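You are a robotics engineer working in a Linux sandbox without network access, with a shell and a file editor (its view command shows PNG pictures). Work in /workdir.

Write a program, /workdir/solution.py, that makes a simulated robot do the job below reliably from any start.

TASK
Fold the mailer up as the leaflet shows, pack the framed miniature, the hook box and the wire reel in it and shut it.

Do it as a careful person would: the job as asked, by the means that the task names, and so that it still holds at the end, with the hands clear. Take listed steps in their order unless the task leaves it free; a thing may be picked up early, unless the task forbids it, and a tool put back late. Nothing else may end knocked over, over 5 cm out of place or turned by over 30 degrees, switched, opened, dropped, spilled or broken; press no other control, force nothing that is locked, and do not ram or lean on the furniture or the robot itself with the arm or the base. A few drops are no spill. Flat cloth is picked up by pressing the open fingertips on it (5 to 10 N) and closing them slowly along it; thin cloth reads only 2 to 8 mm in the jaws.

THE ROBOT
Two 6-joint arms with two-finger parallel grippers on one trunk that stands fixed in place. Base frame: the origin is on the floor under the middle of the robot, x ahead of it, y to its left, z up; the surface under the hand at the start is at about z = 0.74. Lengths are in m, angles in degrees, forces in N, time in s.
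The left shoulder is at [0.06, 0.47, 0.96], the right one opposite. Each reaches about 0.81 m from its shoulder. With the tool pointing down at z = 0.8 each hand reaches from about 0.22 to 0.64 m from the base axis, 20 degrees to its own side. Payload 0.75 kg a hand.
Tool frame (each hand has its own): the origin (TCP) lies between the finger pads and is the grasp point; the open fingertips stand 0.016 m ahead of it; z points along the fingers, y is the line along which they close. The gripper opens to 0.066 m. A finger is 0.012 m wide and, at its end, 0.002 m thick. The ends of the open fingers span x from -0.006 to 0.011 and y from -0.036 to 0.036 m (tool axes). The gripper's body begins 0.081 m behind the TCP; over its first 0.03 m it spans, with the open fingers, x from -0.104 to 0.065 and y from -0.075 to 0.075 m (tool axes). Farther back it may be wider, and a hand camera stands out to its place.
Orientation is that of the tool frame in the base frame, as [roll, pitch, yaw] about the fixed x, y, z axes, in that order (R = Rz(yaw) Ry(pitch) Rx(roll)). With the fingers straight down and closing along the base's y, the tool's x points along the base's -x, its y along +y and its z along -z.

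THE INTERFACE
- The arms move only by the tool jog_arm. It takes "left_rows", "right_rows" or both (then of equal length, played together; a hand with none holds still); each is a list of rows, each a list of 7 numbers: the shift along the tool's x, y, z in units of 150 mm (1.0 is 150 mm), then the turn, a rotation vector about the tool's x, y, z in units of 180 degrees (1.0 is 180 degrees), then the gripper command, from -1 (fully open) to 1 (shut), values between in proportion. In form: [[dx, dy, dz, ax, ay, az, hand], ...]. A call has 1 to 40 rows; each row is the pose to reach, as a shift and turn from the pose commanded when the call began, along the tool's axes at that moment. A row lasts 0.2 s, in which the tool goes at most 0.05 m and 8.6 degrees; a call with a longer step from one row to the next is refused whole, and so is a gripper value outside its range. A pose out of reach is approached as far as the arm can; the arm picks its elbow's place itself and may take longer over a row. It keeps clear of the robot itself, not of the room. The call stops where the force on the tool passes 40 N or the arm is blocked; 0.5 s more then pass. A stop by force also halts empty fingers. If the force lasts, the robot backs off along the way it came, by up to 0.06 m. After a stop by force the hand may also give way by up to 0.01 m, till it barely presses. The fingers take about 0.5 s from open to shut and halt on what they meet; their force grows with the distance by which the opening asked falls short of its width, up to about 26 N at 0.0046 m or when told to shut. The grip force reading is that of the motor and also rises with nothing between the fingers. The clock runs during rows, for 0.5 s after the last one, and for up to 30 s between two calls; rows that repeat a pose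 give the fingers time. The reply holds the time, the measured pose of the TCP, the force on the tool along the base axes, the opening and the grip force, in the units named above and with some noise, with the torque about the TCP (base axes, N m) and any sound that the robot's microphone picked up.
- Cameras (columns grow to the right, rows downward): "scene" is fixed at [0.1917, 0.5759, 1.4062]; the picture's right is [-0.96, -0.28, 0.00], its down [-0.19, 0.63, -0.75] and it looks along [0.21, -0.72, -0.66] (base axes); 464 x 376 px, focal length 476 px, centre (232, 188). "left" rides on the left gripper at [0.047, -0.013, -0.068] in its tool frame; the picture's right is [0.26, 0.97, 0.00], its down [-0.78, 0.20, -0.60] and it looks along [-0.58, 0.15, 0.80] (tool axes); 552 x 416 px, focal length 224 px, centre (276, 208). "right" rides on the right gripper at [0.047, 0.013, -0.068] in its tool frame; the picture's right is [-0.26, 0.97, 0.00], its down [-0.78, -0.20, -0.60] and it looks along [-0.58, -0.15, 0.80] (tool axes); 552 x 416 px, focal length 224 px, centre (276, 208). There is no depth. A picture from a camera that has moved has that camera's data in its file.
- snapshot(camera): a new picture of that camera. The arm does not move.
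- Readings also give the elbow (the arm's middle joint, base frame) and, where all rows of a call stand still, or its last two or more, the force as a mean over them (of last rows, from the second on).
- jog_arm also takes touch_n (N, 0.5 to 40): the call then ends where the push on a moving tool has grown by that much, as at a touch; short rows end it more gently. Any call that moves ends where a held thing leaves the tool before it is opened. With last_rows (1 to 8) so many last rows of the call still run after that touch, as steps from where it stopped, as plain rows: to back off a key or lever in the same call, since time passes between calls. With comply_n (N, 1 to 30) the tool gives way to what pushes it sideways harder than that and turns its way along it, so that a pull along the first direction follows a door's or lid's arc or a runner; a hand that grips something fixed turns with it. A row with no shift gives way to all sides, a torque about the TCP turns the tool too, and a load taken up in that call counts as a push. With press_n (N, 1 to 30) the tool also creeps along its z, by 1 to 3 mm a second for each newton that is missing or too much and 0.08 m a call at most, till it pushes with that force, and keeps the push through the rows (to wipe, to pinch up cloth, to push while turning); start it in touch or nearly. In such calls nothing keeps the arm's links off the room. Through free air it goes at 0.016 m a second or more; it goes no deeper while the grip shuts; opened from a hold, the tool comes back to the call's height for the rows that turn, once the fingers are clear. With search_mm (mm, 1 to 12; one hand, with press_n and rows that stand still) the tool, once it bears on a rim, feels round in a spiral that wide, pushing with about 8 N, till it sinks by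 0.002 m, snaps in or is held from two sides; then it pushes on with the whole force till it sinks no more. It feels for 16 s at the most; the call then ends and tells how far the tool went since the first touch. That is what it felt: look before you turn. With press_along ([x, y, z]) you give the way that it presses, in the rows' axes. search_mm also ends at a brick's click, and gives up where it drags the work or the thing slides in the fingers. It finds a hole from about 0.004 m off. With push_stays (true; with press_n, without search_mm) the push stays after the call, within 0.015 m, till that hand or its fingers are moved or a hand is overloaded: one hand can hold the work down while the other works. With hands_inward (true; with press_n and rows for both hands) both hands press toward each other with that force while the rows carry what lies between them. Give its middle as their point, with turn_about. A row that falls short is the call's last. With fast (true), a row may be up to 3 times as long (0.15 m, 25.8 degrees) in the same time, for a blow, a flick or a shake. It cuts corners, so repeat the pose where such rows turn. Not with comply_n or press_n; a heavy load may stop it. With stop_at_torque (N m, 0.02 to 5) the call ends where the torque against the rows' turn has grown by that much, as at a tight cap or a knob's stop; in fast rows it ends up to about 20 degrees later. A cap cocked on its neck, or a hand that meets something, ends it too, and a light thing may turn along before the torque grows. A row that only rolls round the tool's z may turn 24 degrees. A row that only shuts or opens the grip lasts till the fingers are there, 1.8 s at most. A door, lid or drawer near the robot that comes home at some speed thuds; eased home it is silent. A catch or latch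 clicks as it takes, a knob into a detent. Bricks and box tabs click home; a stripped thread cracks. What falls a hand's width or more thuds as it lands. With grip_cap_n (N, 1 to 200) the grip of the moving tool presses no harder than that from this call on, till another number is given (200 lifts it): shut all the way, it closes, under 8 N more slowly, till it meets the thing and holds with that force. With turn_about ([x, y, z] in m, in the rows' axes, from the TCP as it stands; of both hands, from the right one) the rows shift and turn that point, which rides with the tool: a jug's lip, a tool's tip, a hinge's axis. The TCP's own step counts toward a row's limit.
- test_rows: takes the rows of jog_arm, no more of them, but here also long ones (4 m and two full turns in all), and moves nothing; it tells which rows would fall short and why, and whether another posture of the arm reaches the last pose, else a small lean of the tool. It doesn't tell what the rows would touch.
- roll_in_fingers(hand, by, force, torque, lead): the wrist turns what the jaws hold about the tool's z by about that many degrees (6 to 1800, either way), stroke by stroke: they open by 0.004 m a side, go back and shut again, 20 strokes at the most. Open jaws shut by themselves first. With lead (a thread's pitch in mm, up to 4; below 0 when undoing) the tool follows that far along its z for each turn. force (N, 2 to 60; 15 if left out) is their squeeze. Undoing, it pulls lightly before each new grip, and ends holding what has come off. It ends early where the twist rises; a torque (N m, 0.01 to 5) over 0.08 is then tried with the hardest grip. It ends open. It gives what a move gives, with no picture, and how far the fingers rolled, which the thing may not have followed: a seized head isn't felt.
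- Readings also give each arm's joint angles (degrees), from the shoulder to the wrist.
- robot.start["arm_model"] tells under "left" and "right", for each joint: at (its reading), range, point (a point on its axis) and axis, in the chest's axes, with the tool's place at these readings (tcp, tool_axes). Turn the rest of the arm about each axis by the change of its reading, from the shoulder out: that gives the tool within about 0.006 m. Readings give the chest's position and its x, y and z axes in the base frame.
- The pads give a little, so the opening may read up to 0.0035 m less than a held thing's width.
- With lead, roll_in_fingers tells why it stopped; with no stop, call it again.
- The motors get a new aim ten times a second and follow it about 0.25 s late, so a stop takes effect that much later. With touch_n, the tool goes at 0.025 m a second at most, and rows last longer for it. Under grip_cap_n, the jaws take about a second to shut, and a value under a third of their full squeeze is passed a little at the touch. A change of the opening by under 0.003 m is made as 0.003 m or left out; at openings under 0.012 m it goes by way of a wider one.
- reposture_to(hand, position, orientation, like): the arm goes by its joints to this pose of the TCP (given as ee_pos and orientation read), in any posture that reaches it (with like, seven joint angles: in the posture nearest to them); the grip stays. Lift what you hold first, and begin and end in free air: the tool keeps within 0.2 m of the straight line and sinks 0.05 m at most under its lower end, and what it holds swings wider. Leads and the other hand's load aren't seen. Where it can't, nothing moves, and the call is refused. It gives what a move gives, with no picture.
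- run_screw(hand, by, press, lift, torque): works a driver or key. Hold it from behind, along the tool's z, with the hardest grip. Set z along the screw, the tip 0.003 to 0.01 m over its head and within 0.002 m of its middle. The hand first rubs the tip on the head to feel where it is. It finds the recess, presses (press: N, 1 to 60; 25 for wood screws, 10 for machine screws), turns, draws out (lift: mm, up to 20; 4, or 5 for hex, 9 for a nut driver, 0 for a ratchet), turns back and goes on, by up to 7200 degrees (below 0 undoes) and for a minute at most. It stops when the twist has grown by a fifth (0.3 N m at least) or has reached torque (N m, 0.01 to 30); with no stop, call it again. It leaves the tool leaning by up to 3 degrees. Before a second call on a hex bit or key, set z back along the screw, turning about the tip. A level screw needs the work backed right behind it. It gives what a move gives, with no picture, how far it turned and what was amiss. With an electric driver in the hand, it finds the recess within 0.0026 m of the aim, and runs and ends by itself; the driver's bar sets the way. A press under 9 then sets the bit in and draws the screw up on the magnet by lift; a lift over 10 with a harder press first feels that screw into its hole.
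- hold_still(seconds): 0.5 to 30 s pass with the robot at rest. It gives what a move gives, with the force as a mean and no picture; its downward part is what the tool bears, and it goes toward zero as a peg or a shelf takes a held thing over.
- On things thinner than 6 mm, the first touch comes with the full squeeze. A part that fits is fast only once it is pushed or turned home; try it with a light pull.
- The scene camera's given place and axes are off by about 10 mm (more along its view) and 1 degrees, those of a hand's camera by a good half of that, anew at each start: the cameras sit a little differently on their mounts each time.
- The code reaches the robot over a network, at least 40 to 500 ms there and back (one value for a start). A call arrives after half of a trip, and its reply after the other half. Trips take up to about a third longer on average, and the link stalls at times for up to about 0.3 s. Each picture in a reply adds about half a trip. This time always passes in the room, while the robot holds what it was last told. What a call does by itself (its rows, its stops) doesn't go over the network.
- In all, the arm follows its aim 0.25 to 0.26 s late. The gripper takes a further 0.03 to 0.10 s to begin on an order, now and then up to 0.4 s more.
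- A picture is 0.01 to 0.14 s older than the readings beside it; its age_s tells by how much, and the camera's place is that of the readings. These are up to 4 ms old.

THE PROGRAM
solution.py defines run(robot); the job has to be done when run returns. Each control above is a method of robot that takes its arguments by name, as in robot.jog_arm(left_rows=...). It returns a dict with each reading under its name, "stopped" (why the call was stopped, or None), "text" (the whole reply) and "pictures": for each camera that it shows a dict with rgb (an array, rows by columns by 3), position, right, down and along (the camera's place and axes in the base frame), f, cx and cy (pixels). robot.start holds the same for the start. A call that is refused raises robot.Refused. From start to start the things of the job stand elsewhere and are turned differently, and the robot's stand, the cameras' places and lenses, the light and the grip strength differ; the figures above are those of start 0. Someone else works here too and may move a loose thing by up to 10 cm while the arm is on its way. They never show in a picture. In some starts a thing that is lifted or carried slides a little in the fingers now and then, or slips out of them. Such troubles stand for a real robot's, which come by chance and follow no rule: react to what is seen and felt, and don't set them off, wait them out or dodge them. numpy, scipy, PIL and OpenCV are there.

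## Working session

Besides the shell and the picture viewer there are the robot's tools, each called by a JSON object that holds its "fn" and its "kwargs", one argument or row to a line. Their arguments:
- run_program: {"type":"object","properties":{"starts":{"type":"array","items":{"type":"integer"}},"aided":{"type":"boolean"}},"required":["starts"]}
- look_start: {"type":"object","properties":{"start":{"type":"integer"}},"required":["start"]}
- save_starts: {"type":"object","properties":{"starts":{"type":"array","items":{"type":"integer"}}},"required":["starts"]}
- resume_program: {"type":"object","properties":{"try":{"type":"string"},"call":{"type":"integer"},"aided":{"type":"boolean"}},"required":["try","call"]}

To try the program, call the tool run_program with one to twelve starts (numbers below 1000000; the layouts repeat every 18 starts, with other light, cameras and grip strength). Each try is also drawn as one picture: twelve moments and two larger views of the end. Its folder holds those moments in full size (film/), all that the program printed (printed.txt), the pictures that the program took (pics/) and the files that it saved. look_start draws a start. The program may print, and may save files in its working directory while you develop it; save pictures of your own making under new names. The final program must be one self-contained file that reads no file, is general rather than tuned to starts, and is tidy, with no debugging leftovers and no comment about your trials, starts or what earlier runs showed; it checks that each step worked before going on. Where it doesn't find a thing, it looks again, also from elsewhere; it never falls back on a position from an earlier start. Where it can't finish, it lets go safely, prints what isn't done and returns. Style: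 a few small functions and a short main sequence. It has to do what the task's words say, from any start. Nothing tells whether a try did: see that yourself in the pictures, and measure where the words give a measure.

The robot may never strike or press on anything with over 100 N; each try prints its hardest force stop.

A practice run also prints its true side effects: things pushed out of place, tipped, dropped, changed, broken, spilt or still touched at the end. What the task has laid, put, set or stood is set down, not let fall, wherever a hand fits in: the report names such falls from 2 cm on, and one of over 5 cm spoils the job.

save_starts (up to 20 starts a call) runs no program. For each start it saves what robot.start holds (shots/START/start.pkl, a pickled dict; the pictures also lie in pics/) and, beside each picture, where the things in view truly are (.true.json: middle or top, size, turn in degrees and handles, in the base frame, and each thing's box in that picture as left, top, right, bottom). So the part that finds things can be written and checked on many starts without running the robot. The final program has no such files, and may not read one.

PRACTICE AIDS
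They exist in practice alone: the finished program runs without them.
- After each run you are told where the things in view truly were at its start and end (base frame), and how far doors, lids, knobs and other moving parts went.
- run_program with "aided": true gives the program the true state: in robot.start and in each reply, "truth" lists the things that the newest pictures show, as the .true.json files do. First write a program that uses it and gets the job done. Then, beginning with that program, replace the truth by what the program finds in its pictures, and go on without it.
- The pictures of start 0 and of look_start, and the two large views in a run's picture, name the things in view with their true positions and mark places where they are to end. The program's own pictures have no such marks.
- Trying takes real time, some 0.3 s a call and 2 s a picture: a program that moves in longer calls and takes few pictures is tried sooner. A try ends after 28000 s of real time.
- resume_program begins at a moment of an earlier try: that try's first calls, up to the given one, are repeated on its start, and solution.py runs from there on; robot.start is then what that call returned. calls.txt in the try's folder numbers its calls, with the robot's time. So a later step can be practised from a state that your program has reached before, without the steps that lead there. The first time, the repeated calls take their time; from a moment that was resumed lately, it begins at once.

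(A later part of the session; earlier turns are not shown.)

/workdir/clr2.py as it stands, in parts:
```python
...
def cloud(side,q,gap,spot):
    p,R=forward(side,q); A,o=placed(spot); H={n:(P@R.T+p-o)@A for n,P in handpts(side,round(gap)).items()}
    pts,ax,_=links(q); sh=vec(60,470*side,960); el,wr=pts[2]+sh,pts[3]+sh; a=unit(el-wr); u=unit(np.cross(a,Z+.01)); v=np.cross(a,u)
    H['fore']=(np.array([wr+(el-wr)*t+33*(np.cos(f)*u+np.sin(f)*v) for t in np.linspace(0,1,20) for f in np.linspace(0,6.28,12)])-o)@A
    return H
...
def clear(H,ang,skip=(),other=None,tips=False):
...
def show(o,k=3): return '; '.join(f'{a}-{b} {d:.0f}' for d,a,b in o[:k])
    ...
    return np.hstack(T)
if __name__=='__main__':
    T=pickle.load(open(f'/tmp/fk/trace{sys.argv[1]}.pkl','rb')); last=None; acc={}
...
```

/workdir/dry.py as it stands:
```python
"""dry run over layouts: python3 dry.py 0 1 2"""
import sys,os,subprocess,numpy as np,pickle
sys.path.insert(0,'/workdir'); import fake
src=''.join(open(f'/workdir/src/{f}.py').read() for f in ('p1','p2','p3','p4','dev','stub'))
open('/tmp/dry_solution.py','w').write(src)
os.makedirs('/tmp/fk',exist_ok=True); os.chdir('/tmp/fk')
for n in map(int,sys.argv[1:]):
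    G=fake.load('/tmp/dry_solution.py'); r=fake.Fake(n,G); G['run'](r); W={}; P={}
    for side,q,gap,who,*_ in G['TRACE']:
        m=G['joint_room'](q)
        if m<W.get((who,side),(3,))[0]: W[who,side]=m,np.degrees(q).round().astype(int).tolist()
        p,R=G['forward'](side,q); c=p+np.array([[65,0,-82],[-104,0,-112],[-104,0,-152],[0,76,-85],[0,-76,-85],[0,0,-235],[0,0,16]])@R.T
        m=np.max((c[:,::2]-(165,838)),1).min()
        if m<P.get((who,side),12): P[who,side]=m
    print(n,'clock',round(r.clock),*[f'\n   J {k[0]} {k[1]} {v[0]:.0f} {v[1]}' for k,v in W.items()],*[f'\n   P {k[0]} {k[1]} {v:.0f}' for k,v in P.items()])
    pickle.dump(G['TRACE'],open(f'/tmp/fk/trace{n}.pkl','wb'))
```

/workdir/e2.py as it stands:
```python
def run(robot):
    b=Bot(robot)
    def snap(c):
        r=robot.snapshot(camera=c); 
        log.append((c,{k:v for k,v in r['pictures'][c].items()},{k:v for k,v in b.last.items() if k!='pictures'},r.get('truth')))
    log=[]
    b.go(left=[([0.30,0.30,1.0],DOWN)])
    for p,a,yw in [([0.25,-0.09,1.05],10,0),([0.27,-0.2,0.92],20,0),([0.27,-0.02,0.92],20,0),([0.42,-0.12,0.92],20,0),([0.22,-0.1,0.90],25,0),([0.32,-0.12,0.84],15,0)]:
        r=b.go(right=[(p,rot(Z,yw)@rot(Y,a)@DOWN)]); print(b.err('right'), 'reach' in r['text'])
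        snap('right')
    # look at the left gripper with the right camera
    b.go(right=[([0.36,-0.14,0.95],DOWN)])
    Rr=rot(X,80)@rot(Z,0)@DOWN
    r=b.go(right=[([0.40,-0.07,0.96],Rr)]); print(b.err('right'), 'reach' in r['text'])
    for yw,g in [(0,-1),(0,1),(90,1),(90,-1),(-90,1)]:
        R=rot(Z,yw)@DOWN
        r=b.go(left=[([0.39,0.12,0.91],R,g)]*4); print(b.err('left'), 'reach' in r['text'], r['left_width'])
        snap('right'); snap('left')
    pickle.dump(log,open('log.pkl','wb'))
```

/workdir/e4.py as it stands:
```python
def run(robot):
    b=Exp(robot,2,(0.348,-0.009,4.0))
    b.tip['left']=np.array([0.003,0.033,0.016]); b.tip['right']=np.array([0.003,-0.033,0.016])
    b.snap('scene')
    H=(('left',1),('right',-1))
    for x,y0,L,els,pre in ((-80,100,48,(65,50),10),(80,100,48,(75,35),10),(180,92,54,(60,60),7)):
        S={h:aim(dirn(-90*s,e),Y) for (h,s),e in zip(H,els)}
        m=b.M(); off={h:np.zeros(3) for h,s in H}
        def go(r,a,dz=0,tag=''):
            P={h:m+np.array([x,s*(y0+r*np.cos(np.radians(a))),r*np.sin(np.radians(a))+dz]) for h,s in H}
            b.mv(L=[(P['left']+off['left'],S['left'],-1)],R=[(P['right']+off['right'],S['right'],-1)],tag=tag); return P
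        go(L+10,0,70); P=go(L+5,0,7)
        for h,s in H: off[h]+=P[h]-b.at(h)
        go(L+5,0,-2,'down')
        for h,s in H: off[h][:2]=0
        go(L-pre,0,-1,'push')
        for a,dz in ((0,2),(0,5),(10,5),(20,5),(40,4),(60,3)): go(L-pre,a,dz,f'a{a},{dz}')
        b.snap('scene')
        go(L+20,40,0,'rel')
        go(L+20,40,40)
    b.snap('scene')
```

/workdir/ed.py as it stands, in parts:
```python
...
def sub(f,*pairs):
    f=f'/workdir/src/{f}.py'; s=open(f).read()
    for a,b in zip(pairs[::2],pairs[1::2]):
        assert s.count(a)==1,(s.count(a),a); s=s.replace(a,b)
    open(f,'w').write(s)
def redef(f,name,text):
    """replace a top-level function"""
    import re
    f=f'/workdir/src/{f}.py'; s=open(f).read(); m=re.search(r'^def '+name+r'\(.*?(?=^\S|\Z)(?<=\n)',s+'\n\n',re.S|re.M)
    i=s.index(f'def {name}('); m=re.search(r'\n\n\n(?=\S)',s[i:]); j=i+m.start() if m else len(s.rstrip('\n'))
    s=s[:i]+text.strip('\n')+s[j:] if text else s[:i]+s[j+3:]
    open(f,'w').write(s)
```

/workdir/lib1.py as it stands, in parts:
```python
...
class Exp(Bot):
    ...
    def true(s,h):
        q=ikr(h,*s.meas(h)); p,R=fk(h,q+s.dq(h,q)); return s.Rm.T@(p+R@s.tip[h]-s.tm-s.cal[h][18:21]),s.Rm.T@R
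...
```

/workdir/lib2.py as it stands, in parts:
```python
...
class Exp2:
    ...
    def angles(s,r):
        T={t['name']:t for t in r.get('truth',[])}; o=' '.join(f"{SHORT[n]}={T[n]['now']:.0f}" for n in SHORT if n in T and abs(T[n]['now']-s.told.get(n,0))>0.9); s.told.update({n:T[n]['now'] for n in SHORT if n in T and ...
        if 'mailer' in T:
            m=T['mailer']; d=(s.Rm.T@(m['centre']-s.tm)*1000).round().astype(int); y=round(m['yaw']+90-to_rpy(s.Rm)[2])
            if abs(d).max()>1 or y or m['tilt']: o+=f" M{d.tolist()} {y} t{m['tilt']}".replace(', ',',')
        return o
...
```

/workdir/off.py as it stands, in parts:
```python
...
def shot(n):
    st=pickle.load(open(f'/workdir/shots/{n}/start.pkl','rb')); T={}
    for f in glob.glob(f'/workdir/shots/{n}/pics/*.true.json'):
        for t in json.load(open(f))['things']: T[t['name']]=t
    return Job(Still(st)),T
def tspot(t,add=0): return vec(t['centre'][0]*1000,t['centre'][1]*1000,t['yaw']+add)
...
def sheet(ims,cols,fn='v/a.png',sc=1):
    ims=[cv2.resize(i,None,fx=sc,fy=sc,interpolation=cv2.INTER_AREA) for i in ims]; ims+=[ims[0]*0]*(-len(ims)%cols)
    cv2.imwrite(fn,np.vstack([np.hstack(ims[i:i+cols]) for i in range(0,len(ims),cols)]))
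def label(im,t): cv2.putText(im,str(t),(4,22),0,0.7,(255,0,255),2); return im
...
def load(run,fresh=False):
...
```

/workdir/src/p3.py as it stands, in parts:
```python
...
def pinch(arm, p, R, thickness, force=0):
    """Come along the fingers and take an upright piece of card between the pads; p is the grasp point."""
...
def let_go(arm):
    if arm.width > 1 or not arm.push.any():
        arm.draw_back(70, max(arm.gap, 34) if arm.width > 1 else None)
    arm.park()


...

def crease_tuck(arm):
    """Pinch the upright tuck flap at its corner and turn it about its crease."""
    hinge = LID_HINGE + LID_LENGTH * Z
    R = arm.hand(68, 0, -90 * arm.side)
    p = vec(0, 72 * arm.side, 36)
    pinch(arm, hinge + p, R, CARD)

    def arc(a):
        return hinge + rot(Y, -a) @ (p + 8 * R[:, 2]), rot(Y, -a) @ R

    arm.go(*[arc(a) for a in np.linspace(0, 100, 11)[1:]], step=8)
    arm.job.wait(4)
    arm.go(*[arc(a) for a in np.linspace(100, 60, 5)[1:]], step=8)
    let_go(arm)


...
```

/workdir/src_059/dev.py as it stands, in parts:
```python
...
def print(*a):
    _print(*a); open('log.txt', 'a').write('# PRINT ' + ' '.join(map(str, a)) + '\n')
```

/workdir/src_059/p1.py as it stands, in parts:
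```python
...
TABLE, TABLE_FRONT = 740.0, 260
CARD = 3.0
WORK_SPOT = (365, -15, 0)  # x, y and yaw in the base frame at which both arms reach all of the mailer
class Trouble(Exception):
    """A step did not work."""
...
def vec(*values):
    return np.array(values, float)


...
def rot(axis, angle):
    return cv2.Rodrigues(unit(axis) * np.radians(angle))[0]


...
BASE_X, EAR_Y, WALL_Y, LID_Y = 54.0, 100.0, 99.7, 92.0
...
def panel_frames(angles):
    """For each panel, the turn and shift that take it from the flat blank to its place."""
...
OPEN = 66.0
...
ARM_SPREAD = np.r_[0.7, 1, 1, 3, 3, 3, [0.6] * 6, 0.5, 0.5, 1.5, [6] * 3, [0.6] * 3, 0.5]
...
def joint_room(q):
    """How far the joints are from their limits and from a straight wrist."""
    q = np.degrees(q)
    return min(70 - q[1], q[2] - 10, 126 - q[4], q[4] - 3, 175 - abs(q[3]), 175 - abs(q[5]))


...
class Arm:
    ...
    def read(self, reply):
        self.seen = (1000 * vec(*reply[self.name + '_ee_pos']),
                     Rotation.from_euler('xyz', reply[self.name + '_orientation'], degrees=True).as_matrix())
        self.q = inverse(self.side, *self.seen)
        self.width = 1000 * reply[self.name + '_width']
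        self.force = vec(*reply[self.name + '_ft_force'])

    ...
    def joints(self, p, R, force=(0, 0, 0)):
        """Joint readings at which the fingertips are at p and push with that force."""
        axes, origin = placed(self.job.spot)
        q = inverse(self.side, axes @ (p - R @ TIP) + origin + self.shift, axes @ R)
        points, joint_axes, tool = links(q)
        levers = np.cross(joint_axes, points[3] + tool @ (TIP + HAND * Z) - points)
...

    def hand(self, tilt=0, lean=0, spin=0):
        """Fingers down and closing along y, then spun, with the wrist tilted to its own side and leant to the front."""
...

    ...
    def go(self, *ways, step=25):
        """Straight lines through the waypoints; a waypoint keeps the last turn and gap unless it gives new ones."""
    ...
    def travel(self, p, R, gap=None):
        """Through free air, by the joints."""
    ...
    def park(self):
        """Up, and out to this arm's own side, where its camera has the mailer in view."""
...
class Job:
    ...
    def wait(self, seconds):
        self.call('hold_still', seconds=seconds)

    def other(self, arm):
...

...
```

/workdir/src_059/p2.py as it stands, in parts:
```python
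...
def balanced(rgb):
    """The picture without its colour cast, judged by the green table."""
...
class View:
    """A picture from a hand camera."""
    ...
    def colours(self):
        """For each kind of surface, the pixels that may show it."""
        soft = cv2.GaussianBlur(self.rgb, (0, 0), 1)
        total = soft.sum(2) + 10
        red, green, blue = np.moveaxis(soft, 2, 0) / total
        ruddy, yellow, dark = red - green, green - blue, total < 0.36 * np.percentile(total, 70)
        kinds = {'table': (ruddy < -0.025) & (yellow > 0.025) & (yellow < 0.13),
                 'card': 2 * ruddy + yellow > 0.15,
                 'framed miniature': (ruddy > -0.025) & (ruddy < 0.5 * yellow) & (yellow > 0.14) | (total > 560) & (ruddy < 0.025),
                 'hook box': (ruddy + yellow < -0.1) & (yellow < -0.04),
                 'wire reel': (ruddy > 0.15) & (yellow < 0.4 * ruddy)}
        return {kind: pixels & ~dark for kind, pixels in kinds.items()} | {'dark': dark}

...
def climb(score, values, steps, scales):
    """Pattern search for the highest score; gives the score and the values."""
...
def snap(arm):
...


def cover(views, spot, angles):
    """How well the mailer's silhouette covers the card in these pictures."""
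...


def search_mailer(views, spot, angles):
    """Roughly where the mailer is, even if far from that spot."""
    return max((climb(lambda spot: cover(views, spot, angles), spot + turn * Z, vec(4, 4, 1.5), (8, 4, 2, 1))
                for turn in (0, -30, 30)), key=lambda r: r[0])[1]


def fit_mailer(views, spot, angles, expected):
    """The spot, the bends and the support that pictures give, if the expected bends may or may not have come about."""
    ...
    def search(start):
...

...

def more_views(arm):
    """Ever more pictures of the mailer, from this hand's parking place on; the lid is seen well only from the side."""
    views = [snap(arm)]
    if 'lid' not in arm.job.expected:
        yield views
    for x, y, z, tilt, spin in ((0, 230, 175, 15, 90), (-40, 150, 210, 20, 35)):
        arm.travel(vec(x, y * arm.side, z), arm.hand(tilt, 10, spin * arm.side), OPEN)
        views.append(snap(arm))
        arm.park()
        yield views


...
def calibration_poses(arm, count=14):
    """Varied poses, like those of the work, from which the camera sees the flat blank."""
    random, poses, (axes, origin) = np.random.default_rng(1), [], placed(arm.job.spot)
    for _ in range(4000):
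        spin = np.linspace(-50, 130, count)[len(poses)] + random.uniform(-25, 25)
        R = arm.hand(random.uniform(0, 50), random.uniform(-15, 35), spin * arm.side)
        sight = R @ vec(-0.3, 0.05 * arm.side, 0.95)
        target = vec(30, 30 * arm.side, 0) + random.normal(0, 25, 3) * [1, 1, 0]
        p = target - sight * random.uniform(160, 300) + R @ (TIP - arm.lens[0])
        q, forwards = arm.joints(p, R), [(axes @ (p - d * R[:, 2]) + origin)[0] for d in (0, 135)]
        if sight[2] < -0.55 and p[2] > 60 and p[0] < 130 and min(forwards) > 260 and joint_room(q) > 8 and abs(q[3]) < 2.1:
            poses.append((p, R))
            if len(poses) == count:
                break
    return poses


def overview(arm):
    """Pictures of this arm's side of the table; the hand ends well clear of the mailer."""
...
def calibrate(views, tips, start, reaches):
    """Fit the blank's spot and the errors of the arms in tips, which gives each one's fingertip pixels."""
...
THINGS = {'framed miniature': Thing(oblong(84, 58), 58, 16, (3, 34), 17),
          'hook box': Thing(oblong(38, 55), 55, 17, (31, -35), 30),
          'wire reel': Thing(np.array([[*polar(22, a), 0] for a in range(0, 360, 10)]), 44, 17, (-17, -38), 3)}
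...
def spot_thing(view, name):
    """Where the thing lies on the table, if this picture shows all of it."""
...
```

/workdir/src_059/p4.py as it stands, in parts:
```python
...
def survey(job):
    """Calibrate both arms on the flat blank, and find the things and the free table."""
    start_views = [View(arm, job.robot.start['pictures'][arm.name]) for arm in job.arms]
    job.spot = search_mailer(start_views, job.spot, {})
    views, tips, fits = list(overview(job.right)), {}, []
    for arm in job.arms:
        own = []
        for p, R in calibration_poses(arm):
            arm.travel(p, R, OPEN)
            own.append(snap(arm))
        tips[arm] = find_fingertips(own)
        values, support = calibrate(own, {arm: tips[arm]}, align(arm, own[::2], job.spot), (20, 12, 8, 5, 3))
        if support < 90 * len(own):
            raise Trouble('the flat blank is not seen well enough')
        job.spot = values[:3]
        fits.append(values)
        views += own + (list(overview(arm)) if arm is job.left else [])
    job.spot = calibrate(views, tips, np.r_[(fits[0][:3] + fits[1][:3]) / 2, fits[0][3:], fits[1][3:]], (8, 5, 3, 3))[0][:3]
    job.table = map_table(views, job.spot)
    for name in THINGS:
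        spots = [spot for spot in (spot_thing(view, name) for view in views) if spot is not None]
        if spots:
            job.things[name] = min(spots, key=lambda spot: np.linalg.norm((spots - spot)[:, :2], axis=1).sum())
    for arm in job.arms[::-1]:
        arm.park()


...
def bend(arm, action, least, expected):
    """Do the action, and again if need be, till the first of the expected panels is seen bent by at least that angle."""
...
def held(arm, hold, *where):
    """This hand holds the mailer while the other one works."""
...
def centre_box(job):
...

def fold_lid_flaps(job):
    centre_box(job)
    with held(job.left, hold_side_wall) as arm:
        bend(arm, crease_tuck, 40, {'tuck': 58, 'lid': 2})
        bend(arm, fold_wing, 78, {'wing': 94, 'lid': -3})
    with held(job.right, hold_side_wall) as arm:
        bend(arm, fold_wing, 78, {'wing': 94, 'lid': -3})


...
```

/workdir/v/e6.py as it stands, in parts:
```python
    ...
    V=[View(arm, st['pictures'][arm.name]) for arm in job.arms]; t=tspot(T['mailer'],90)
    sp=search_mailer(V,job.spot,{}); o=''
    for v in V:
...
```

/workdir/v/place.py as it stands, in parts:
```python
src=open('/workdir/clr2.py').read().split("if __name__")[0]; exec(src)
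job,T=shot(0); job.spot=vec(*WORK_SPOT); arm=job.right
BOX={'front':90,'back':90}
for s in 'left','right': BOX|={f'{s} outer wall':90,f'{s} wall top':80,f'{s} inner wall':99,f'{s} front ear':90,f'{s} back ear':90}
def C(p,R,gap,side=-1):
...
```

```bash
cd /workdir && ls -d runs/*start3 runs/058*; cat v/e2.py v/e3.py; python3 - <<'P'
exec(open('/workdir/off.py').read())
st=pickle.load(open('runs/059_start3/start.pkl','rb'))
r=st['pictures']['right']['rgb']
print(r[60:64,440:446].reshape(-1,3).T)
print(r[70,308:334].T)
print('wall',r[380:383,300:303].reshape(-1,3).T, r[100:103,30:33].reshape(-1,3).T)
P
```

```text
runs/058_start0
runs/058_start14
runs/058_start15
runs/058_start16
runs/058_start17
runs/058_start2
runs/058_start4
runs/058_start9
runs/059_start3
exec(open('/workdir/off.py').read())
import os; LOOKS=not os.environ.get('NL'); OUT=[];TH=[]
for run in sys.argv[2:]:
    job,S=load(run); last=None
    for s in S:
        if 'mailer' not in s['spots']: continue
        if LOOKS and ('look' in s['who'] or 'more_views' in s['who']):
            v=getview(s); job.spot=s['belief'][0]; eye=job.left.in_frame(v.eye)[0]; t=time.time()
            if eye[2]<225 or abs(eye[1])<150: continue
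            spot,ang,sup=fit_mailer([v],s['belief'][0],s['belief'][1],s['expected'])[:3]
            OUT.append(dict(run=run,n=s['n'],err=spot-believed(job,s['spots']['mailer']),sup=sup,eye=eye,t=time.time()-t,exp={tiny(k):(round(ang[k]),round(s['angles'].get(k,0))) for k in PANELS if k in s['expected'] or abs(ang[k]-s['angles'].get(k,0))>12}))
        elif 'look' not in s['who'] and 'more_views' not in s['who']:
            v=getview(s); job.spot=s['belief'][0]
            for name in THINGS:
                sp=spot_thing(v,name); t=s['spots'].get(name)
                if t is None: continue
                true=believed(job,t[:3])+(0,0,90*(name=='hook box')); e=None if sp is None else sp-true
                if e is not None: e[2]=(e[2]+90)%180-90 if name!='wire reel' else 0
                u=v.project(np.array([[*true[:2],TABLE+8]]))[0]; vis=name in s['seen'] and 40<u[0]<512 and 40<u[1]<376 and np.linalg.norm(v.eye-[*true[:2],TABLE])<420
                TH.append((run,s['n'],s['who'],name,vis,bool(np.all(abs(job.left.in_frame(placed(true)[1])[0])<(54,100,1))),e))
pickle.dump((OUT,TH),open(sys.argv[1],'wb'))
import pickle,numpy as np
np.set_printoptions(precision=1,suppress=True)
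A,B=pickle.load(open('v/l1.pkl','rb')),pickle.load(open('v/l2.pkl','rb')); O=A[0]+B[0]; TH=A[1]+B[1]
good=[o for o in O if np.linalg.norm(o['err'][:2])<3 and abs(o['err'][2])<1.5]
if O: print(len(O),len(good),'t',np.mean([o['t'] for o in O]),np.percentile([o['sup'] for o in good],(0,1,5,25,50,75,100)))
for o in O:
    bad={k:v for k,v in o['exp'].items() if abs(v[0]-v[1])>9}
    if not any(o is g for g in good) or o['sup']<110 or bad: print(o['run'][9:],o['n'],o['err'],o['sup'],bad or '')
for name in ('framed miniature','hook box','wire reel'):
    o=[x for x in TH if x[3]==name]; print(name,'missed',[(x[0][9:],x[1],x[2].split('/')[-2][:2]) for x in o if x[4] and x[6] is None and not x[5]],'of',sum(x[4] and not x[5] for x in o))
    print('  bad',[(x[0][9:],x[1],x[6].round().tolist(),'box'*int(x[5])) for x in o if x[6] is not None and (np.linalg.norm(x[6][:2])>(30 if x[5] else 8) or abs(x[6][2])>8 and not x[5])])
    print('  hover',[x[6].round().astype(int).tolist() for x in o if x[6] is not None and 'hover/snap' in x[2] and not x[5]])
[[255 255 255 255 254 255 255 255 255 254 254 255 255 254 254 255 255 255 255 255 254 255 255 255]
 [255 255 255 255 254 255 255 255 255 255 254 255 254 254 254 255 255 255 255 254 254 255 255 255]
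 [195 195 192 189 189 190 194 193 191 189 190 192 192 191 189 190 191 191 191 190 189 189 190 191]]
[[169 168 169 167 167 165 166 167 166 164 163 162 173 229 189 255 255 255 254 254 255 255 255 255 254 254]
 [192 192 193 191 191 189 190 190 189 186 183 177 172 211 168 255 254 249 245 244 245 248 247 247 245 244]
 [158 158 159 157 156 155 156 157 156 154 150 142 133 167 117 198 188 182 178 177 178 180 179 180 176 175]]
wall [[254 254 255 255 255 255 255 255 254]
 [248 249 250 249 251 249 250 251 249]
 [211 213 214 213 214 213 214 215 213]] [[233 232 232 232 231 233 233 233 234]
 [217 216 216 216 216 217 217 217 218]
 [185 184 184 185 184 185 186 186 186]]
```

```bash
cd /workdir && R1="059_start0 059_start1 059_start4 059_start5 059_start7" R2="059_start10 059_start11 059_start12 059_start14 059_start16"; export OMP_NUM_THREADS=1; time (NL=1 python3 v/e2.py v/l1.pkl $R1 & NL=1 python3 v/e2.py v/l2.pkl $R2; wait); python3 v/e3.py
```

```text
framed miniature missed [('0', 68, 'ov'), ('1', 62, 'ov'), ('7', 59, 'ov'), ('10', 32, 'su'), ('12', 35, 'su'), ('12', 110, 'su')] of 57
  bad [('10', 104, [8.0, 7.0, -2.0], '')]
  hover [[-2, 2, 0], [0, 3, -1], [2, -1, 0], [-2, -1, 0], [-2, 1, 2], [1, 1, 0], [1, 2, -1], [-1, -1, -1], [-2, 1, 1], [1, 0, 0], [1, 0, 0], [0, -2, -1], [0, 2, 0]]
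hook box missed [('0', 83, 'su'), ('0', 86, 'su'), ('0', 89, 'su'), ('1', 71, 'su'), ('1', 92, 'su'), ('1', 101, 'su'), ('4', 8, 'ov'), ('7', 41, 'su'), ('7', 74, 'su'), ('10', 5, 'ov'), ('10', 56, 'su'), ('11', 77, 'su'), ('12', 11, 'ov'), ('14', 11, 'ov'), ('14', 83, 'su'), ('14', 89, 'su'), ('16', 53, 'su'), ('16', 83, 'su'), ('16', 86, 'su'), ('16', 89, 'su'), ('16', 101, 'su')] of 92
  bad []
  hover [[2, 2, 0], [-2, 0, -1], [-2, -1, 0], [-4, -1, -1], [1, 1, 0], [-2, 0, 1], [1, 0, 1], [0, 0, 1], [0, 0, 1], [3, -1, 1], [-3, -1, -1], [0, 1, 0], [0, 1, -1], [-1, 1, 0]]
wire reel missed [('0', 29, 'su'), ('0', 38, 'su'), ('0', 44, 'su'), ('0', 83, 'su'), ('0', 86, 'su'), ('0', 89, 'su'), ('0', 485, 'ho'), ('1', 74, 'su'), ('1', 77, 'su'), ('1', 83, 'su'), ('4', 74, 'su'), ('4', 77, 'su'), ('4', 505, 'ho'), ('5', 8, 'ov'), ('5', 50, 'su'), ('5', 53, 'su'), ('5', 56, 'su'), ('5', 80, 'su'), ('5', 83, 'su'), ('5', 86, 'su'), ('7', 83, 'su'), ('7', 86, 'su'), ('7', 486, 'ho'), ('10', 56, 'su'), ('10', 83, 'su'), ('10', 86, 'su'), ('11', 77, 'su'), ('11', 496, 'ho'), ('11', 531, 'ho'), ('12', 74, 'su'), ('12', 77, 'su'), ('14', 5, 'ov'), ('14', 83, 'su'), ('16', 8, 'ov'), ('16', 489, 'ho')] of 106
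  bad []
  hover [[0, 1, 0], [-1, 0, 0], [-1, -1, 0], [-3, 0, 0], [-2, 0, 0], [1, -1, 0], [-1, -1, 0], [-1, 0, 0], [-1, 0, 0], [2, -2, 0], [-2, -2, 0], [-2, -2, 0], [2, -1, 0], [1, 1, 0], [-2, -1, 0]]
real	1m11.521s
user	2m6.703s
sys	0m0.853s
```

```bash
cd /workdir && cat ed.py src/stub.py && python3 - <<'P'
from ed import *
redef('p2','balanced','''def balanced(rgb):
    """The picture without its colour cast, judged by the green table, and with overexposed card made warm again."""
    blown = rgb[..., 0] > 250
    pixels = cv2.resize(rgb, None, fx=0.25, fy=0.25, interpolation=cv2.INTER_AREA).reshape(-1, 3)
    felt = pixels[(pixels[:, 1] > 1.05 * pixels[:, ::2].max(1)) & (pixels[:, 1] > 60)]
    if len(felt) > 200:
        rgb = rgb * np.float32(vec(0.318, 0.377, 0.305) / np.median(felt / felt.sum(1)[:, None], 0))
    blown &= abs(rgb[..., 2] / (rgb[..., 1] + 1) - 0.74) < 0.09
    return np.maximum(rgb, (blown * rgb[..., 2])[..., None] * np.float32([1.58, 1.34, 1]))
''')
P
export OMP_NUM_THREADS=1; python3 v/e6.py | awk '{print}' | grep -E "\| 0\.[0-8]|^(1|3|21|35|45) "; R1="059_start0 059_start1 059_start4 059_start5 059_start7" R2="059_start10 059_start11 059_start12 059_start14 059_start16"; (NL=1 python3 v/e2.py v/l1.pkl $R1 & NL=1 python3 v/e2.py v/l2.pkl $R2; wait); python3 v/e3.py | cut -c1-400
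```

```text
"""tiny edit helper"""
def sub(f,*pairs):
    f=f'/workdir/src/{f}.py'; s=open(f).read()
    for a,b in zip(pairs[::2],pairs[1::2]):
        assert s.count(a)==1,(s.count(a),a); s=s.replace(a,b)
    open(f,'w').write(s)
def redef(f,name,text):
    """replace a top-level function"""
    import re
    f=f'/workdir/src/{f}.py'; s=open(f).read(); m=re.search(r'^def '+name+r'\(.*?(?=^\S|\Z)(?<=\n)',s+'\n\n',re.S|re.M)
    i=s.index(f'def {name}('); m=re.search(r'\n\n\n(?=\S)',s[i:]); j=i+m.start() if m else len(s.rstrip('\n'))
    s=s[:i]+text.strip('\n')+s[j:] if text else s[:i]+s[j+3:]
    open(f,'w').write(s)

# ---- dry-run stubs
def survey(job):
    T = {t['name']: t for t in job.robot.start['truth']}
    sp = lambda t, add=0: vec(t['centre'][0] * 1000, t['centre'][1] * 1000, t['yaw'] + add)
    job.spot = sp(T['mailer'], 90); job.robot.note(job.robot.start)
    job.true_things = {n: sp(t, 90 * (k == 'hook box')) for k in THINGS for n, t in T.items() if n == k}
    job.things = dict(job.true_things)
    free = np.ones((200, 350), 'u1'); leaf = [t for n, t in T.items() if 'leaflet' in n]
    x0 = (leaf[0]['centre'][0] * 1000 - 40) if leaf else 640
    free[int((x0 - 100) / 4):] = 0
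    for n, s in job.things.items():
        cv2.fillConvexPoly(free, np.int32((thing_slabs(n, s)[0][0][:, :2] - MAP_CORNER) / CELL)[:, ::-1], 0)
    job.table = free
    for arm in job.arms: arm.park()
STEPS['look the table over'] = survey
def spot_thing(view, name): return view.arm.job.true_things[name].copy() if name not in view.arm.job.things else view.arm.job.things[name].copy()
_pinch, _carry = pinch, carry
def pinch(arm, p, R, thickness, force=0):
    arm.job.robot.r.least = (thickness - 1) / 1000; _pinch(arm, p, R, thickness, force)
_press = press
def press(arm, *a):
    _press(arm, *a); arm.width = 0
def carry(arm, name, path):
    arm.job.robot.r.least = (THINGS[name].width - 1) / 1000; _carry(arm, name, path); arm.job.robot.r.least = .002
_play = Arm.play
TRACE = []
def play(arm, rows):
    f, who = sys._getframe(1), []
    while f:
        if f.f_code.co_name not in ('take_back_ear', 'go', 'travel', 'jaws', 'pinch', '_pinch', 'press', 'attempt', 'run', '<module>', '__enter__', '__exit__', 'held', 'bend', '<lambda>'): who.append(f.f_code.co_name)
        f = f.f_back
    for q, gap in rows: TRACE.append((arm.side, q, gap, '/'.join(who[:3][::-1]), arm.job.spot.copy(), dict(arm.job.angles), dict(arm.job.expected), arm.job.other(arm).aim, arm.job.other(arm).gap))
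    _play(arm, rows)
Arm.play = play
GIVE = 0 * GIVE
_order = Arm.order
def order(arm, q):
    arm.way = np.zeros(6); return _order(arm, q)
Arm.order = order
_plan = plan_carry
def plan_carry(arm, name):
    p = _plan(arm, name)
    if p is None: _print('   no plan', name, arm.job.things[name])
    return p
1 [-2  7  4]  | 0.98 [220 203 158] tb[133 164 137] | 1.00 [255 242 189] tb[126 156 127]
3 [-14  12  -2]  | 1.00 [255 253 181] tb[164 186 147] | 0.98 [255 255 192] tb[144 170 135]
21 [-6 12  0]  | 0.99 [255 233 177] tb[154 178 150] | 0.99 [243 220 173] tb[117 141 120]
26 [16 22  2]  | 0.86 [201 168 121] tb[107 132 106] | 1.00 [210 177 133] tb[ 93 116  96]
35 [-3 -5 -2]  | 1.00 [255 225 166] tb[154 175 140] | 0.87 [218 190 144] tb[104 121  95]
45 [ 2 21  0]  | 1.00 [255 252 194] tb[156 191 160] | 0.98 [249 215 160] tb[116 135 105]
framed miniature missed [('0', 68, 'ov'), ('1', 62, 'ov'), ('7', 59, 'ov'), ('10', 32, 'su'), ('12', 35, 'su'), ('12', 110, 'su')] of 57
  bad [('1', 14, [-223.0, -590.0, 57.0], ''), ('10', 104, [8.0, 7.0, -2.0], '')]
  hover [[-2, 2, 0], [0, 3, -1], [2, -1, 0], [-2, -1, 0], [-2, 1, 2], [1, 1, 0], [1, 2, -1], [-1, -1, -1], [-2, 1, 0], [1, 0, 0], [1, 0, 0], [0, -2, -1], [0, 2, 0]]
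hook box missed [('0', 83, 'su'), ('0', 86, 'su'), ('0', 89, 'su'), ('1', 71, 'su'), ('1', 92, 'su'), ('1', 101, 'su'), ('4', 8, 'ov'), ('7', 41, 'su'), ('7', 74, 'su'), ('10', 5, 'ov'), ('10', 56, 'su'), ('11', 77, 'su'), ('12', 11, 'ov'), ('14', 11, 'ov'), ('14', 83, 'su'), ('14', 89, 'su'), ('16', 53, 'su'), ('16', 83, 'su'), ('16', 86, 'su'), ('16', 89, 'su'), ('16', 101, 'su')] of 92
  bad []
  hover [[2, 2, 0], [-2, 0, -1], [-2, -1, 0], [-4, -1, -1], [1, 1, 0], [-2, 0, 1], [1, 0, 1], [0, 0, 1], [0, 0, 1], [3, -1, 1], [-3, -1, -1], [0, 1, 0], [0, 1, -1], [-1, 1, 0]]
wire reel missed [('0', 29, 'su'), ('0', 38, 'su'), ('0', 44, 'su'), ('0', 83, 'su'), ('0', 86, 'su'), ('0', 89, 'su'), ('0', 485, 'ho'), ('1', 74, 'su'), ('1', 77, 'su'), ('1', 83, 'su'), ('4', 74, 'su'), ('4', 77, 'su'), ('4', 505, 'ho'), ('5', 8, 'ov'), ('5', 50, 'su'), ('5', 53, 'su'), ('5', 56, 'su'), ('5', 80, 'su'), ('5', 83, 'su'), ('5', 86, 'su'), ('7', 83, 'su'), ('7', 86, 'su'), ('7', 4
  bad []
  hover [[0, 1, 0], [-1, 0, 0], [-1, -1, 0], [-3, 0, 0], [-2, 0, 0], [1, -1, 0], [-1, -1, 0], [-1, 0, 0], [-1, 0, 0], [2, -2, 0], [-2, -2, 0], [-2, -2, 0], [2, -1, 0], [1, 1, 0], [-2, -1, 0]]
```

```bash
cd /workdir && cat > v/e7.py <<'P'
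exec(open('/workdir/off.py').read())
import os
ims=[]; n_ok=0
for n in sorted(map(int,os.listdir('shots'))):
    job,T=shot(n); st=job.robot.start
    for arm in job.arms:
        v=View(arm, st['pictures'][arm.name]); J={t['name']:t for t in json.load(open(f'shots/{n}/pics/000_{arm.name}.true.json'))['things']}
        for name in THINGS:
            sp=spot_thing(v,name); t=T.get(name)
            box=J.get(name,{}).get('box') or J.get(name,{}).get('box_px')
            if sp is not None and (t is None or np.linalg.norm((sp-tspot(t))[:2])>45): print(n,arm.name,name,'FALSE',sp)
            elif sp is not None: n_ok+=1
            elif name in J:
                b=[x for k,x in J[name].items() if 'box' in k or 'picture' in k][0]; c=np.int32([(b[0]+b[2])/2,(b[1]+b[3])/2])
                if 25<c[0]<527 and 25<c[1]<391 and np.linalg.norm(v.eye-[*tspot(t)[:2],TABLE])<440:
                    im=cv2.copyMakeBorder(v.rgb.clip(0,255).astype('u1')[...,::-1],50,50,50,50,0)[c[1]:c[1]+100,c[0]:c[0]+100].copy()
                    m=cv2.copyMakeBorder(np.uint8(v.colours[name])*255,50,50,50,50,0)[c[1]:c[1]+100,c[0]:c[0]+100]
                    ims.append(np.vstack([label(im,n),cv2.cvtColor(m,cv2.COLOR_GRAY2BGR)]))
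print(n_ok,len(ims)); sheet(ims,14,sc=1.2)
P
python3 v/e7.py; python3 v/e4.py f 059_start1:14 >/dev/null; cp v/a.png v/b.png; python3 v/e7.py >/dev/null
```

```text
Traceback (most recent call last):
  File "/workdir/v/e7.py", line 14, in <module>
    b=[x for k,x in J[name].items() if 'box' in k or 'picture' in k][0]; c=np.int32([(b[0]+b[2])/2,(b[1]+b[3])/2])
      ~~~~~~~~~~~~~~~~~~~~~~~~~~~~~~~~~~~~~~~~~~~~~~~~~~~~~~~~~~~~~~^^^
IndexError: list index out of range
Traceback (most recent call last):
  File "/workdir/v/e7.py", line 14, in <module>
    b=[x for k,x in J[name].items() if 'box' in k or 'picture' in k][0]; c=np.int32([(b[0]+b[2])/2,(b[1]+b[3])/2])
      ~~~~~~~~~~~~~~~~~~~~~~~~~~~~~~~~~~~~~~~~~~~~~~~~~~~~~~~~~~~~~~^^^
IndexError: list index out of range
```

View /workdir/v/a.png

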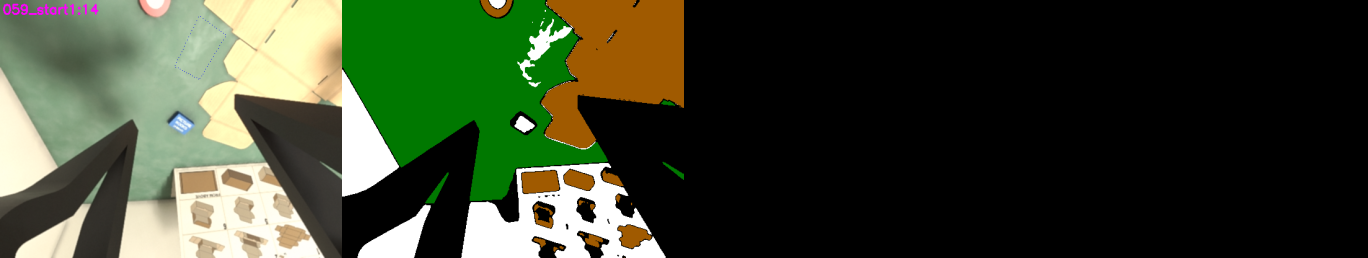

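View /workdir/v/b.png

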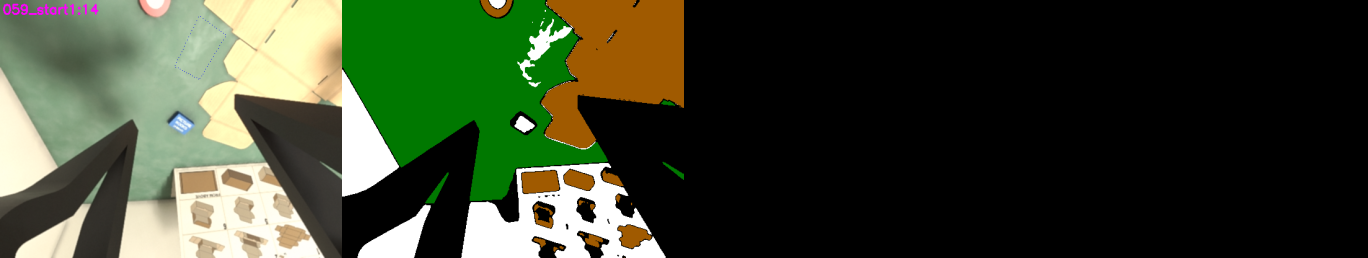

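```bash
cd /workdir && python3 - <<'P'
from ed import *
sub('p2',"(yellow > 0.14) | (total > 560) & (ruddy < 0.025),","(yellow > 0.14) | (total > 560) & (abs(ruddy) < 0.025),")
import json; print(json.load(open('shots/20/pics/000_right.true.json'))['things'][1])
P
sed -i "s/b=\[x for k,x in J\[name\].items() if 'box' in k or 'picture' in k\]\[0\]; c=np.int32(\[(b\[0\]+b\[2\])\/2,(b\[1\]+b\[3\])\/2\])/c=np.int32(v.project(np.array([[*tspot(t)[:2],TABLE+10]]))[0])/" v/e7.py; python3 v/e7.py
```

```text
{'name': 'framed miniature', 'centre': [0.528, 0.241, 0.748], 'size': [0.084, 0.058, 0.016], 'yaw': 60.0, 'tilt': 0, 'foot_top_z': [0.74, 0.756]}
9 right hook box FALSE [ 599.9 -256.9  133.1]
9 right wire reel FALSE [ 506.8 -252.2   99.5]
45 right hook box FALSE [ 590.5 -262.8  132.8]
116 9
```

View /workdir/v/a.png

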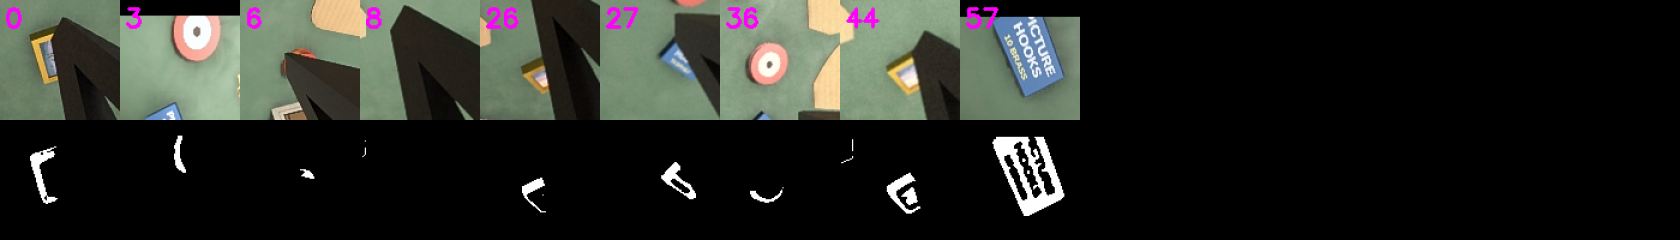

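```bash
cd /workdir && python3 - <<'P'
from ed import *
sub('p2',"'hook box': (ruddy + yellow < -0.1) & (yellow < -0.04),","'hook box': (ruddy + yellow < -0.08) & (yellow < -0.03),",
 "'wire reel': (ruddy > 0.15) & (yellow < 0.4 * ruddy)}","'wire reel': (ruddy > 0.08) & (yellow < 0.45 * ruddy)}")
redef('p2','search_mailer','''def search_mailer(views, spot, angles):
    """Roughly where the mailer is, even if far from that spot; the leaflet's drawings lie beyond the search."""
    def score(spot):
        return cover(views, spot, angles) if np.all(abs(spot - WORK_SPOT) < (150, 250, 70)) else -np.inf

    return max((climb(score, spot + turn * Z, vec(4, 4, 1.5), (8, 4, 2, 1)) for turn in (0, -30, 30)), key=lambda r: r[0])[1]
''')
redef('p2','more_views','''def more_views(arm):
    """Ever more pictures of the mailer, from the parking place on; lid and wing show well only from the side and from above."""
    views = [snap(arm)]
    for x, y, z, tilt, lean, spin in ((0, 230, 175, 15, 10, 90), (-15, 110, 230, 5, 20, 0)):
        if 'lid' not in arm.job.expected:
            yield views
        arm.travel(vec(x, y * arm.side, z), arm.hand(tilt, lean, spin * arm.side), OPEN)
        views.append(snap(arm))
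        arm.park()
    yield views
''')
sub('p2','''            poses.append((p, R))
            if len(poses) == count:
                break
    return poses
''','''            poses.append((p, R))
            if len(poses) == count:
                return poses
    raise Trouble('the blank lies out of reach')
''')
redef('p3','crease_tuck','''def turn_flap(arm, name, p, R, top):
    """Pinch a flap of the upright lid and turn it about its crease; p and R are the grasp as on the flat blank."""
    def at(angle, deeper=8):
        turn, shift = panel_frames(arm.job.angles | {'back': 90, name: angle})[name]
        return turn @ (p + deeper * R[:, 2]) + shift, turn @ R

    start = arm.job.angles[name]
    pinch(arm, *at(start, 0), CARD)
    arm.go(*map(at, np.linspace(start, top, 11)[1:]), step=8)
    arm.job.wait(4)
    arm.go(*map(at, np.linspace(top, 0.6 * top, 5)[1:]), step=8)
    let_go(arm)


def crease_tuck(arm):
    turn_flap(arm, 'tuck', vec(258, 72 * arm.side, 0), rot(Y, 90) @ arm.hand(68, 0, -90 * arm.side), 100)


def crease_wing(arm):
    """A mere push on the uncreased wing would turn the whole box."""
    turn_flap(arm, arm.name + ' wing', vec(182, 132 * arm.side, 0), rot(Y, 90) @ arm.hand(55, 0, -90 * arm.side), 85)
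''')
sub('p4','''    job.spot = search_mailer(start_views, job.spot, {})
    views, tips, fits = list(overview(job.right)), {}, []
''','''    views, tips, fits = list(overview(job.right)), {}, []
    job.spot = search_mailer(start_views + views, vec(*WORK_SPOT), {})
''')
redef('p4','fold_lid_flaps','''def fold_lid_flaps(job):
    centre_box(job)
    for holder in job.arms:
        with held(holder, hold_side_wall) as arm:
            bend(arm, crease_tuck, 40, {'tuck': 58, 'lid': 2})
            bend(arm, crease_wing, 28, {'wing': 48, 'lid': 2})
            bend(arm, fold_wing, 84, {'wing': 100, 'lid': -3})
''')
P
export OMP_NUM_THREADS=1; python3 v/e7.py; python3 dry.py 0 11 14; python3 clr2.py 0 crease_wing crease_tuck more_views roll_wall; python3 clr2.py 14 crease_wing more_views roll_wall
```

```text
9 right hook box FALSE [ 599.4 -256.5  133.6]
9 right wire reel FALSE [ 506.7 -251.5   75.7]
45 right hook box FALSE [ 590.2 -263.   -47.5]
118 8
0 clock 1224 
   J fold_lid_flaps/crease_wing/turn_flap -1 -1 [45, 15, 133, 176, 24, 1]
11 clock 1219 
   J fold_lid_flaps/crease_wing/turn_flap -1 -1 [45, 15, 133, 176, 24, 1]
   no plan framed miniature [705. 265.  75.]
   no plan framed miniature [631.2 278.2  75. ]
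14 clock 1295 
   J fold_back_ears/fold_back_ear/lift_flap 1 -7 [-39, 77, 19, -35, 80, 30] 
   J fold_back_ears/fold_back_ear 1 0 [-39, 70, 35, -38, 71, 38] 
   J fold_back_ears/fold_back_ear/over_bend -1 -1 [65, 18, 130, -64, 18, -176] 
   J fold_lid_flaps/crease_wing/turn_flap -1 -1 [45, 15, 133, 176, 24, 1] 
   P fold_back_ears/fold_back_ear/lift_flap -1 -15 
   P fold_back_ears/fold_back_ear -1 -17 
   P fold_back_ears/fold_back_ear/over_bend -1 1 
   P start_walls/bend_back_wall/steer_back_wall -1 -2
('roll_side_walls/roll_side_wall/roll_wall', 1) f+-left front ear 3; f--left front ear 3; brk-lid 5; brk-tuck 5; f+-left back ear 5; f--front 7
('roll_side_wall/roll_wall/draw_back', 1) f--left front ear 3; f+-left front ear 4; brk-tuck 5; rail-other rail 23
('roll_side_walls/roll_side_wall/roll_wall', -1) f--right front ear 3; f+-right front ear 3; brk-lid 5; brk-tuck 5; f--right back ear 5; f+-front 7
('roll_side_wall/roll_wall/draw_back', -1) f+-right front ear 3; f--right front ear 4; brk-tuck 5; rail-other rail 16
('roll_side_walls/roll_side_wall/roll_wall', 1) f--left front ear 3; f+-left front ear 3; brk-lid 5; brk-tuck 5; f+-left back ear 6; brk-left wing 7
('roll_side_wall/roll_wall/draw_back', 1) brk-tuck 5; rail-other rail 23
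('roll_side_walls/roll_side_wall/roll_wall', -1) f--right front ear 3; f+-right front ear 3; brk-lid 5; brk-tuck 5; f--right back ear 6; brk-right wing 7
('roll_side_wall/roll_wall/draw_back', -1) brk-tuck 5; rail-other rail 17
('roll_side_wall/roll_wall/park', -1) rail-other rail 24
```

```bash
cd /workdir && export OMP_NUM_THREADS=1; R1="059_start0 059_start1 059_start4 059_start5 059_start7" R2="059_start10 059_start11 059_start12 059_start14 059_start16"; (NL=1 python3 v/e2.py v/l1.pkl $R1 & NL=1 python3 v/e2.py v/l2.pkl $R2; wait); python3 v/e3.py | cut -c1-330
```

```text
framed miniature missed [('0', 68, 'ov'), ('1', 62, 'ov'), ('7', 59, 'ov'), ('10', 32, 'su'), ('12', 35, 'su'), ('12', 110, 'su')] of 57
  bad [('10', 104, [8.0, 7.0, -2.0], '')]
  hover [[-2, 2, 0], [0, 3, -1], [2, -1, 0], [-2, -1, 0], [-2, 1, 2], [1, 1, 0], [1, 2, -1], [-1, -1, -1], [-2, 1, 0], [1, 0, 0], [1, 0, 0], [0, -2, -1], [0, 2, 0]]
hook box missed [('0', 83, 'su'), ('0', 86, 'su'), ('0', 89, 'su'), ('1', 71, 'su'), ('1', 92, 'su'), ('1', 101, 'su'), ('4', 8, 'ov'), ('7', 41, 'su'), ('7', 74, 'su'), ('10', 5, 'ov'), ('10', 56, 'su'), ('11', 77, 'su'), ('12', 11, 'ov'), ('14', 11, 'ov'), ('14', 83, 'su'), ('14', 89, 'su'), ('16', 53, 'su'), ('16', 83, 'su'),
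  bad [('5', 41, [1.0, -3.0, -14.0], '')]
  hover [[1, 2, 1], [-2, 0, 0], [-2, -1, 0], [-4, -1, -1], [1, 1, 1], [-2, 0, 1], [1, 0, 1], [0, 0, 0], [0, 0, 1], [3, -1, 0], [-3, 0, -1], [-1, 1, 0], [0, 0, 0], [-1, 1, 0]]
wire reel missed [('0', 29, 'su'), ('0', 38, 'su'), ('0', 83, 'su'), ('0', 86, 'su'), ('0', 89, 'su'), ('0', 485, 'ho'), ('1', 74, 'su'), ('1', 77, 'su'), ('1', 83, 'su'), ('4', 74, 'su'), ('4', 77, 'su'), ('4', 505, 'ho'), ('5', 50, 'su'), ('5', 53, 'su'), ('5', 80, 'su'), ('5', 83, 'su'), ('5', 86, 'su'), ('7', 83, 'su'), ('7'
  bad []
  hover [[-1, 1, 0], [-1, 0, 0], [-2, 0, 0], [-2, -1, 0], [-3, 0, 0], [0, 0, 0], [-1, -1, 0], [-2, 0, 0], [-1, 0, 0], [1, -2, 0], [-2, -2, 0], [-3, -1, 0], [2, -1, 0], [0, 1, 0], [-3, -1, 0]]
```

```bash
cd /workdir && cat > v/e8.py <<'P'
import sys; sys.argv=sys.argv[:1]
src=open('/workdir/clr2.py').read().split("if __name__")[0]; exec(src)
job,T=shot(0)
for a in job.arms: a.calibrate(0*ARM_SPREAD)
box={'front':90,'back':90}
for s in ('left','right'): box|={f'{s} outer wall':90,f'{s} wall top':80,f'{s} inner wall':100,f'{s} front ear':90,f'{s} back ear':90}
def test(name,p,R0,top,ang0,spots=((365,-15,0),(385,-35,6),(350,10,-6))):
    worst={}; J=99
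    for spot in spots:
        job.spot=vec(*spot)
        for arm in job.arms:
            n=name if name=='tuck' else arm.name+' wing'; o=job.other(arm); oq=o.joints(vec(-22,o.side*WALL_Y,48)+8*o.hand(0,24)[:,2],o.hand(0,24)); O=cloud(o.side,oq,9,job.spot)
            P=vec(p[0],p[1]*arm.side,0); R=rot(Y,90)@arm.hand(R0[0],0,R0[1]*arm.side)
            for a,gap in [(0,37)]+[(a,3) for a in np.linspace(0,top,7)]+[(0.6*top,34)]:
                ang=box|ang0|{n:a}; A,t=panel_frames(ang)[n]; q=arm.joints(A@(P+8*R[:,2])+t,A@R); J=min(J,joint_room(q))
                if spot==spots[0]:
                    for d,x,y in clear(cloud(arm.side,q,gap,job.spot),ang,skip=(n,),other=O):
                        y=y.replace('left ','').replace('right ',''); x=x[0] if x[0]=='f' and len(x)==2 else x; worst[x,y]=min(d,worst.get((x,y),99))
    print(name,p,R0,top,ang0,'J',round(J),show(sorted((d,*k) for k,d in worst.items()),4))
if __name__=='__main__':
  for tilt in (12,20):
    for p in ((182,134),(170,136)):
        for top in (70,85): test('wing',p,(tilt,90),top,{'tuck':58,'lid':4})
  test('wing',(186,128),(15,90),85,{}); test('wing',(186,128),(15,90),100,{})
  for w in (48,100):
    for p,top in (((258,72),100),((262,70),92)): test('tuck',p,(68,-90),top,{'left wing':w,'right wing':w})
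P
python3 v/e8.py
```

```text
wing (182, 134) (12, 90) 70 {'tuck': 58, 'lid': 4} J 40 f-tuck 0; rail-tuck 8; f-lid 24; motor-tuck 34
wing (182, 134) (12, 90) 85 {'tuck': 58, 'lid': 4} J 37 f-tuck 0; rail-tuck 6; f-lid 24; motor-tuck 31
wing (170, 136) (12, 90) 70 {'tuck': 58, 'lid': 4} J 39 f-tuck 0; rail-tuck 0; motor-tuck 22; f-lid 23
wing (170, 136) (12, 90) 85 {'tuck': 58, 'lid': 4} J 36 f-tuck 0; rail-tuck 0; motor-tuck 19; f-lid 23
wing (182, 134) (20, 90) 70 {'tuck': 58, 'lid': 4} J 29 f-tuck 0; rail-tuck 11; f-lid 30; motor-tuck 37
wing (182, 134) (20, 90) 85 {'tuck': 58, 'lid': 4} J 29 f-tuck 0; rail-tuck 9; f-lid 30; motor-tuck 33
wing (170, 136) (20, 90) 70 {'tuck': 58, 'lid': 4} J 27 rail-tuck 5; f-tuck 5; motor-tuck 26; f-lid 31
wing (170, 136) (20, 90) 85 {'tuck': 58, 'lid': 4} J 27 f-tuck 0; rail-tuck 0; motor-tuck 22; f-lid 31
wing (186, 128) (15, 90) 85 {} J 37 f-tuck 18; f-lid 21; brk-tuck 24; motor-tuck 24
wing (186, 128) (15, 90) 100 {} J 32 f-tuck 12; rail-tuck 14; f-lid 16; motor-tuck 20
tuck (258, 72) (68, -90) 100 {'left wing': 48, 'right wing': 48} J 11 f-wing 0; rail-wing 19; f-lid 23; rail-outer wall 34
tuck (262, 70) (68, -90) 92 {'left wing': 48, 'right wing': 48} J 10 f-wing 0; rail-wing 22; f-lid 30; rail-wall top 38
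tuck (258, 72) (68, -90) 100 {'left wing': 100, 'right wing': 100} J 11 f-wing 0; f-lid 23; rail-outer wall 34; rail-wall top 35
tuck (262, 70) (68, -90) 92 {'left wing': 100, 'right wing': 100} J 10 f-wing 1; f-lid 30; rail-wall top 38; rail-outer wall 38
```

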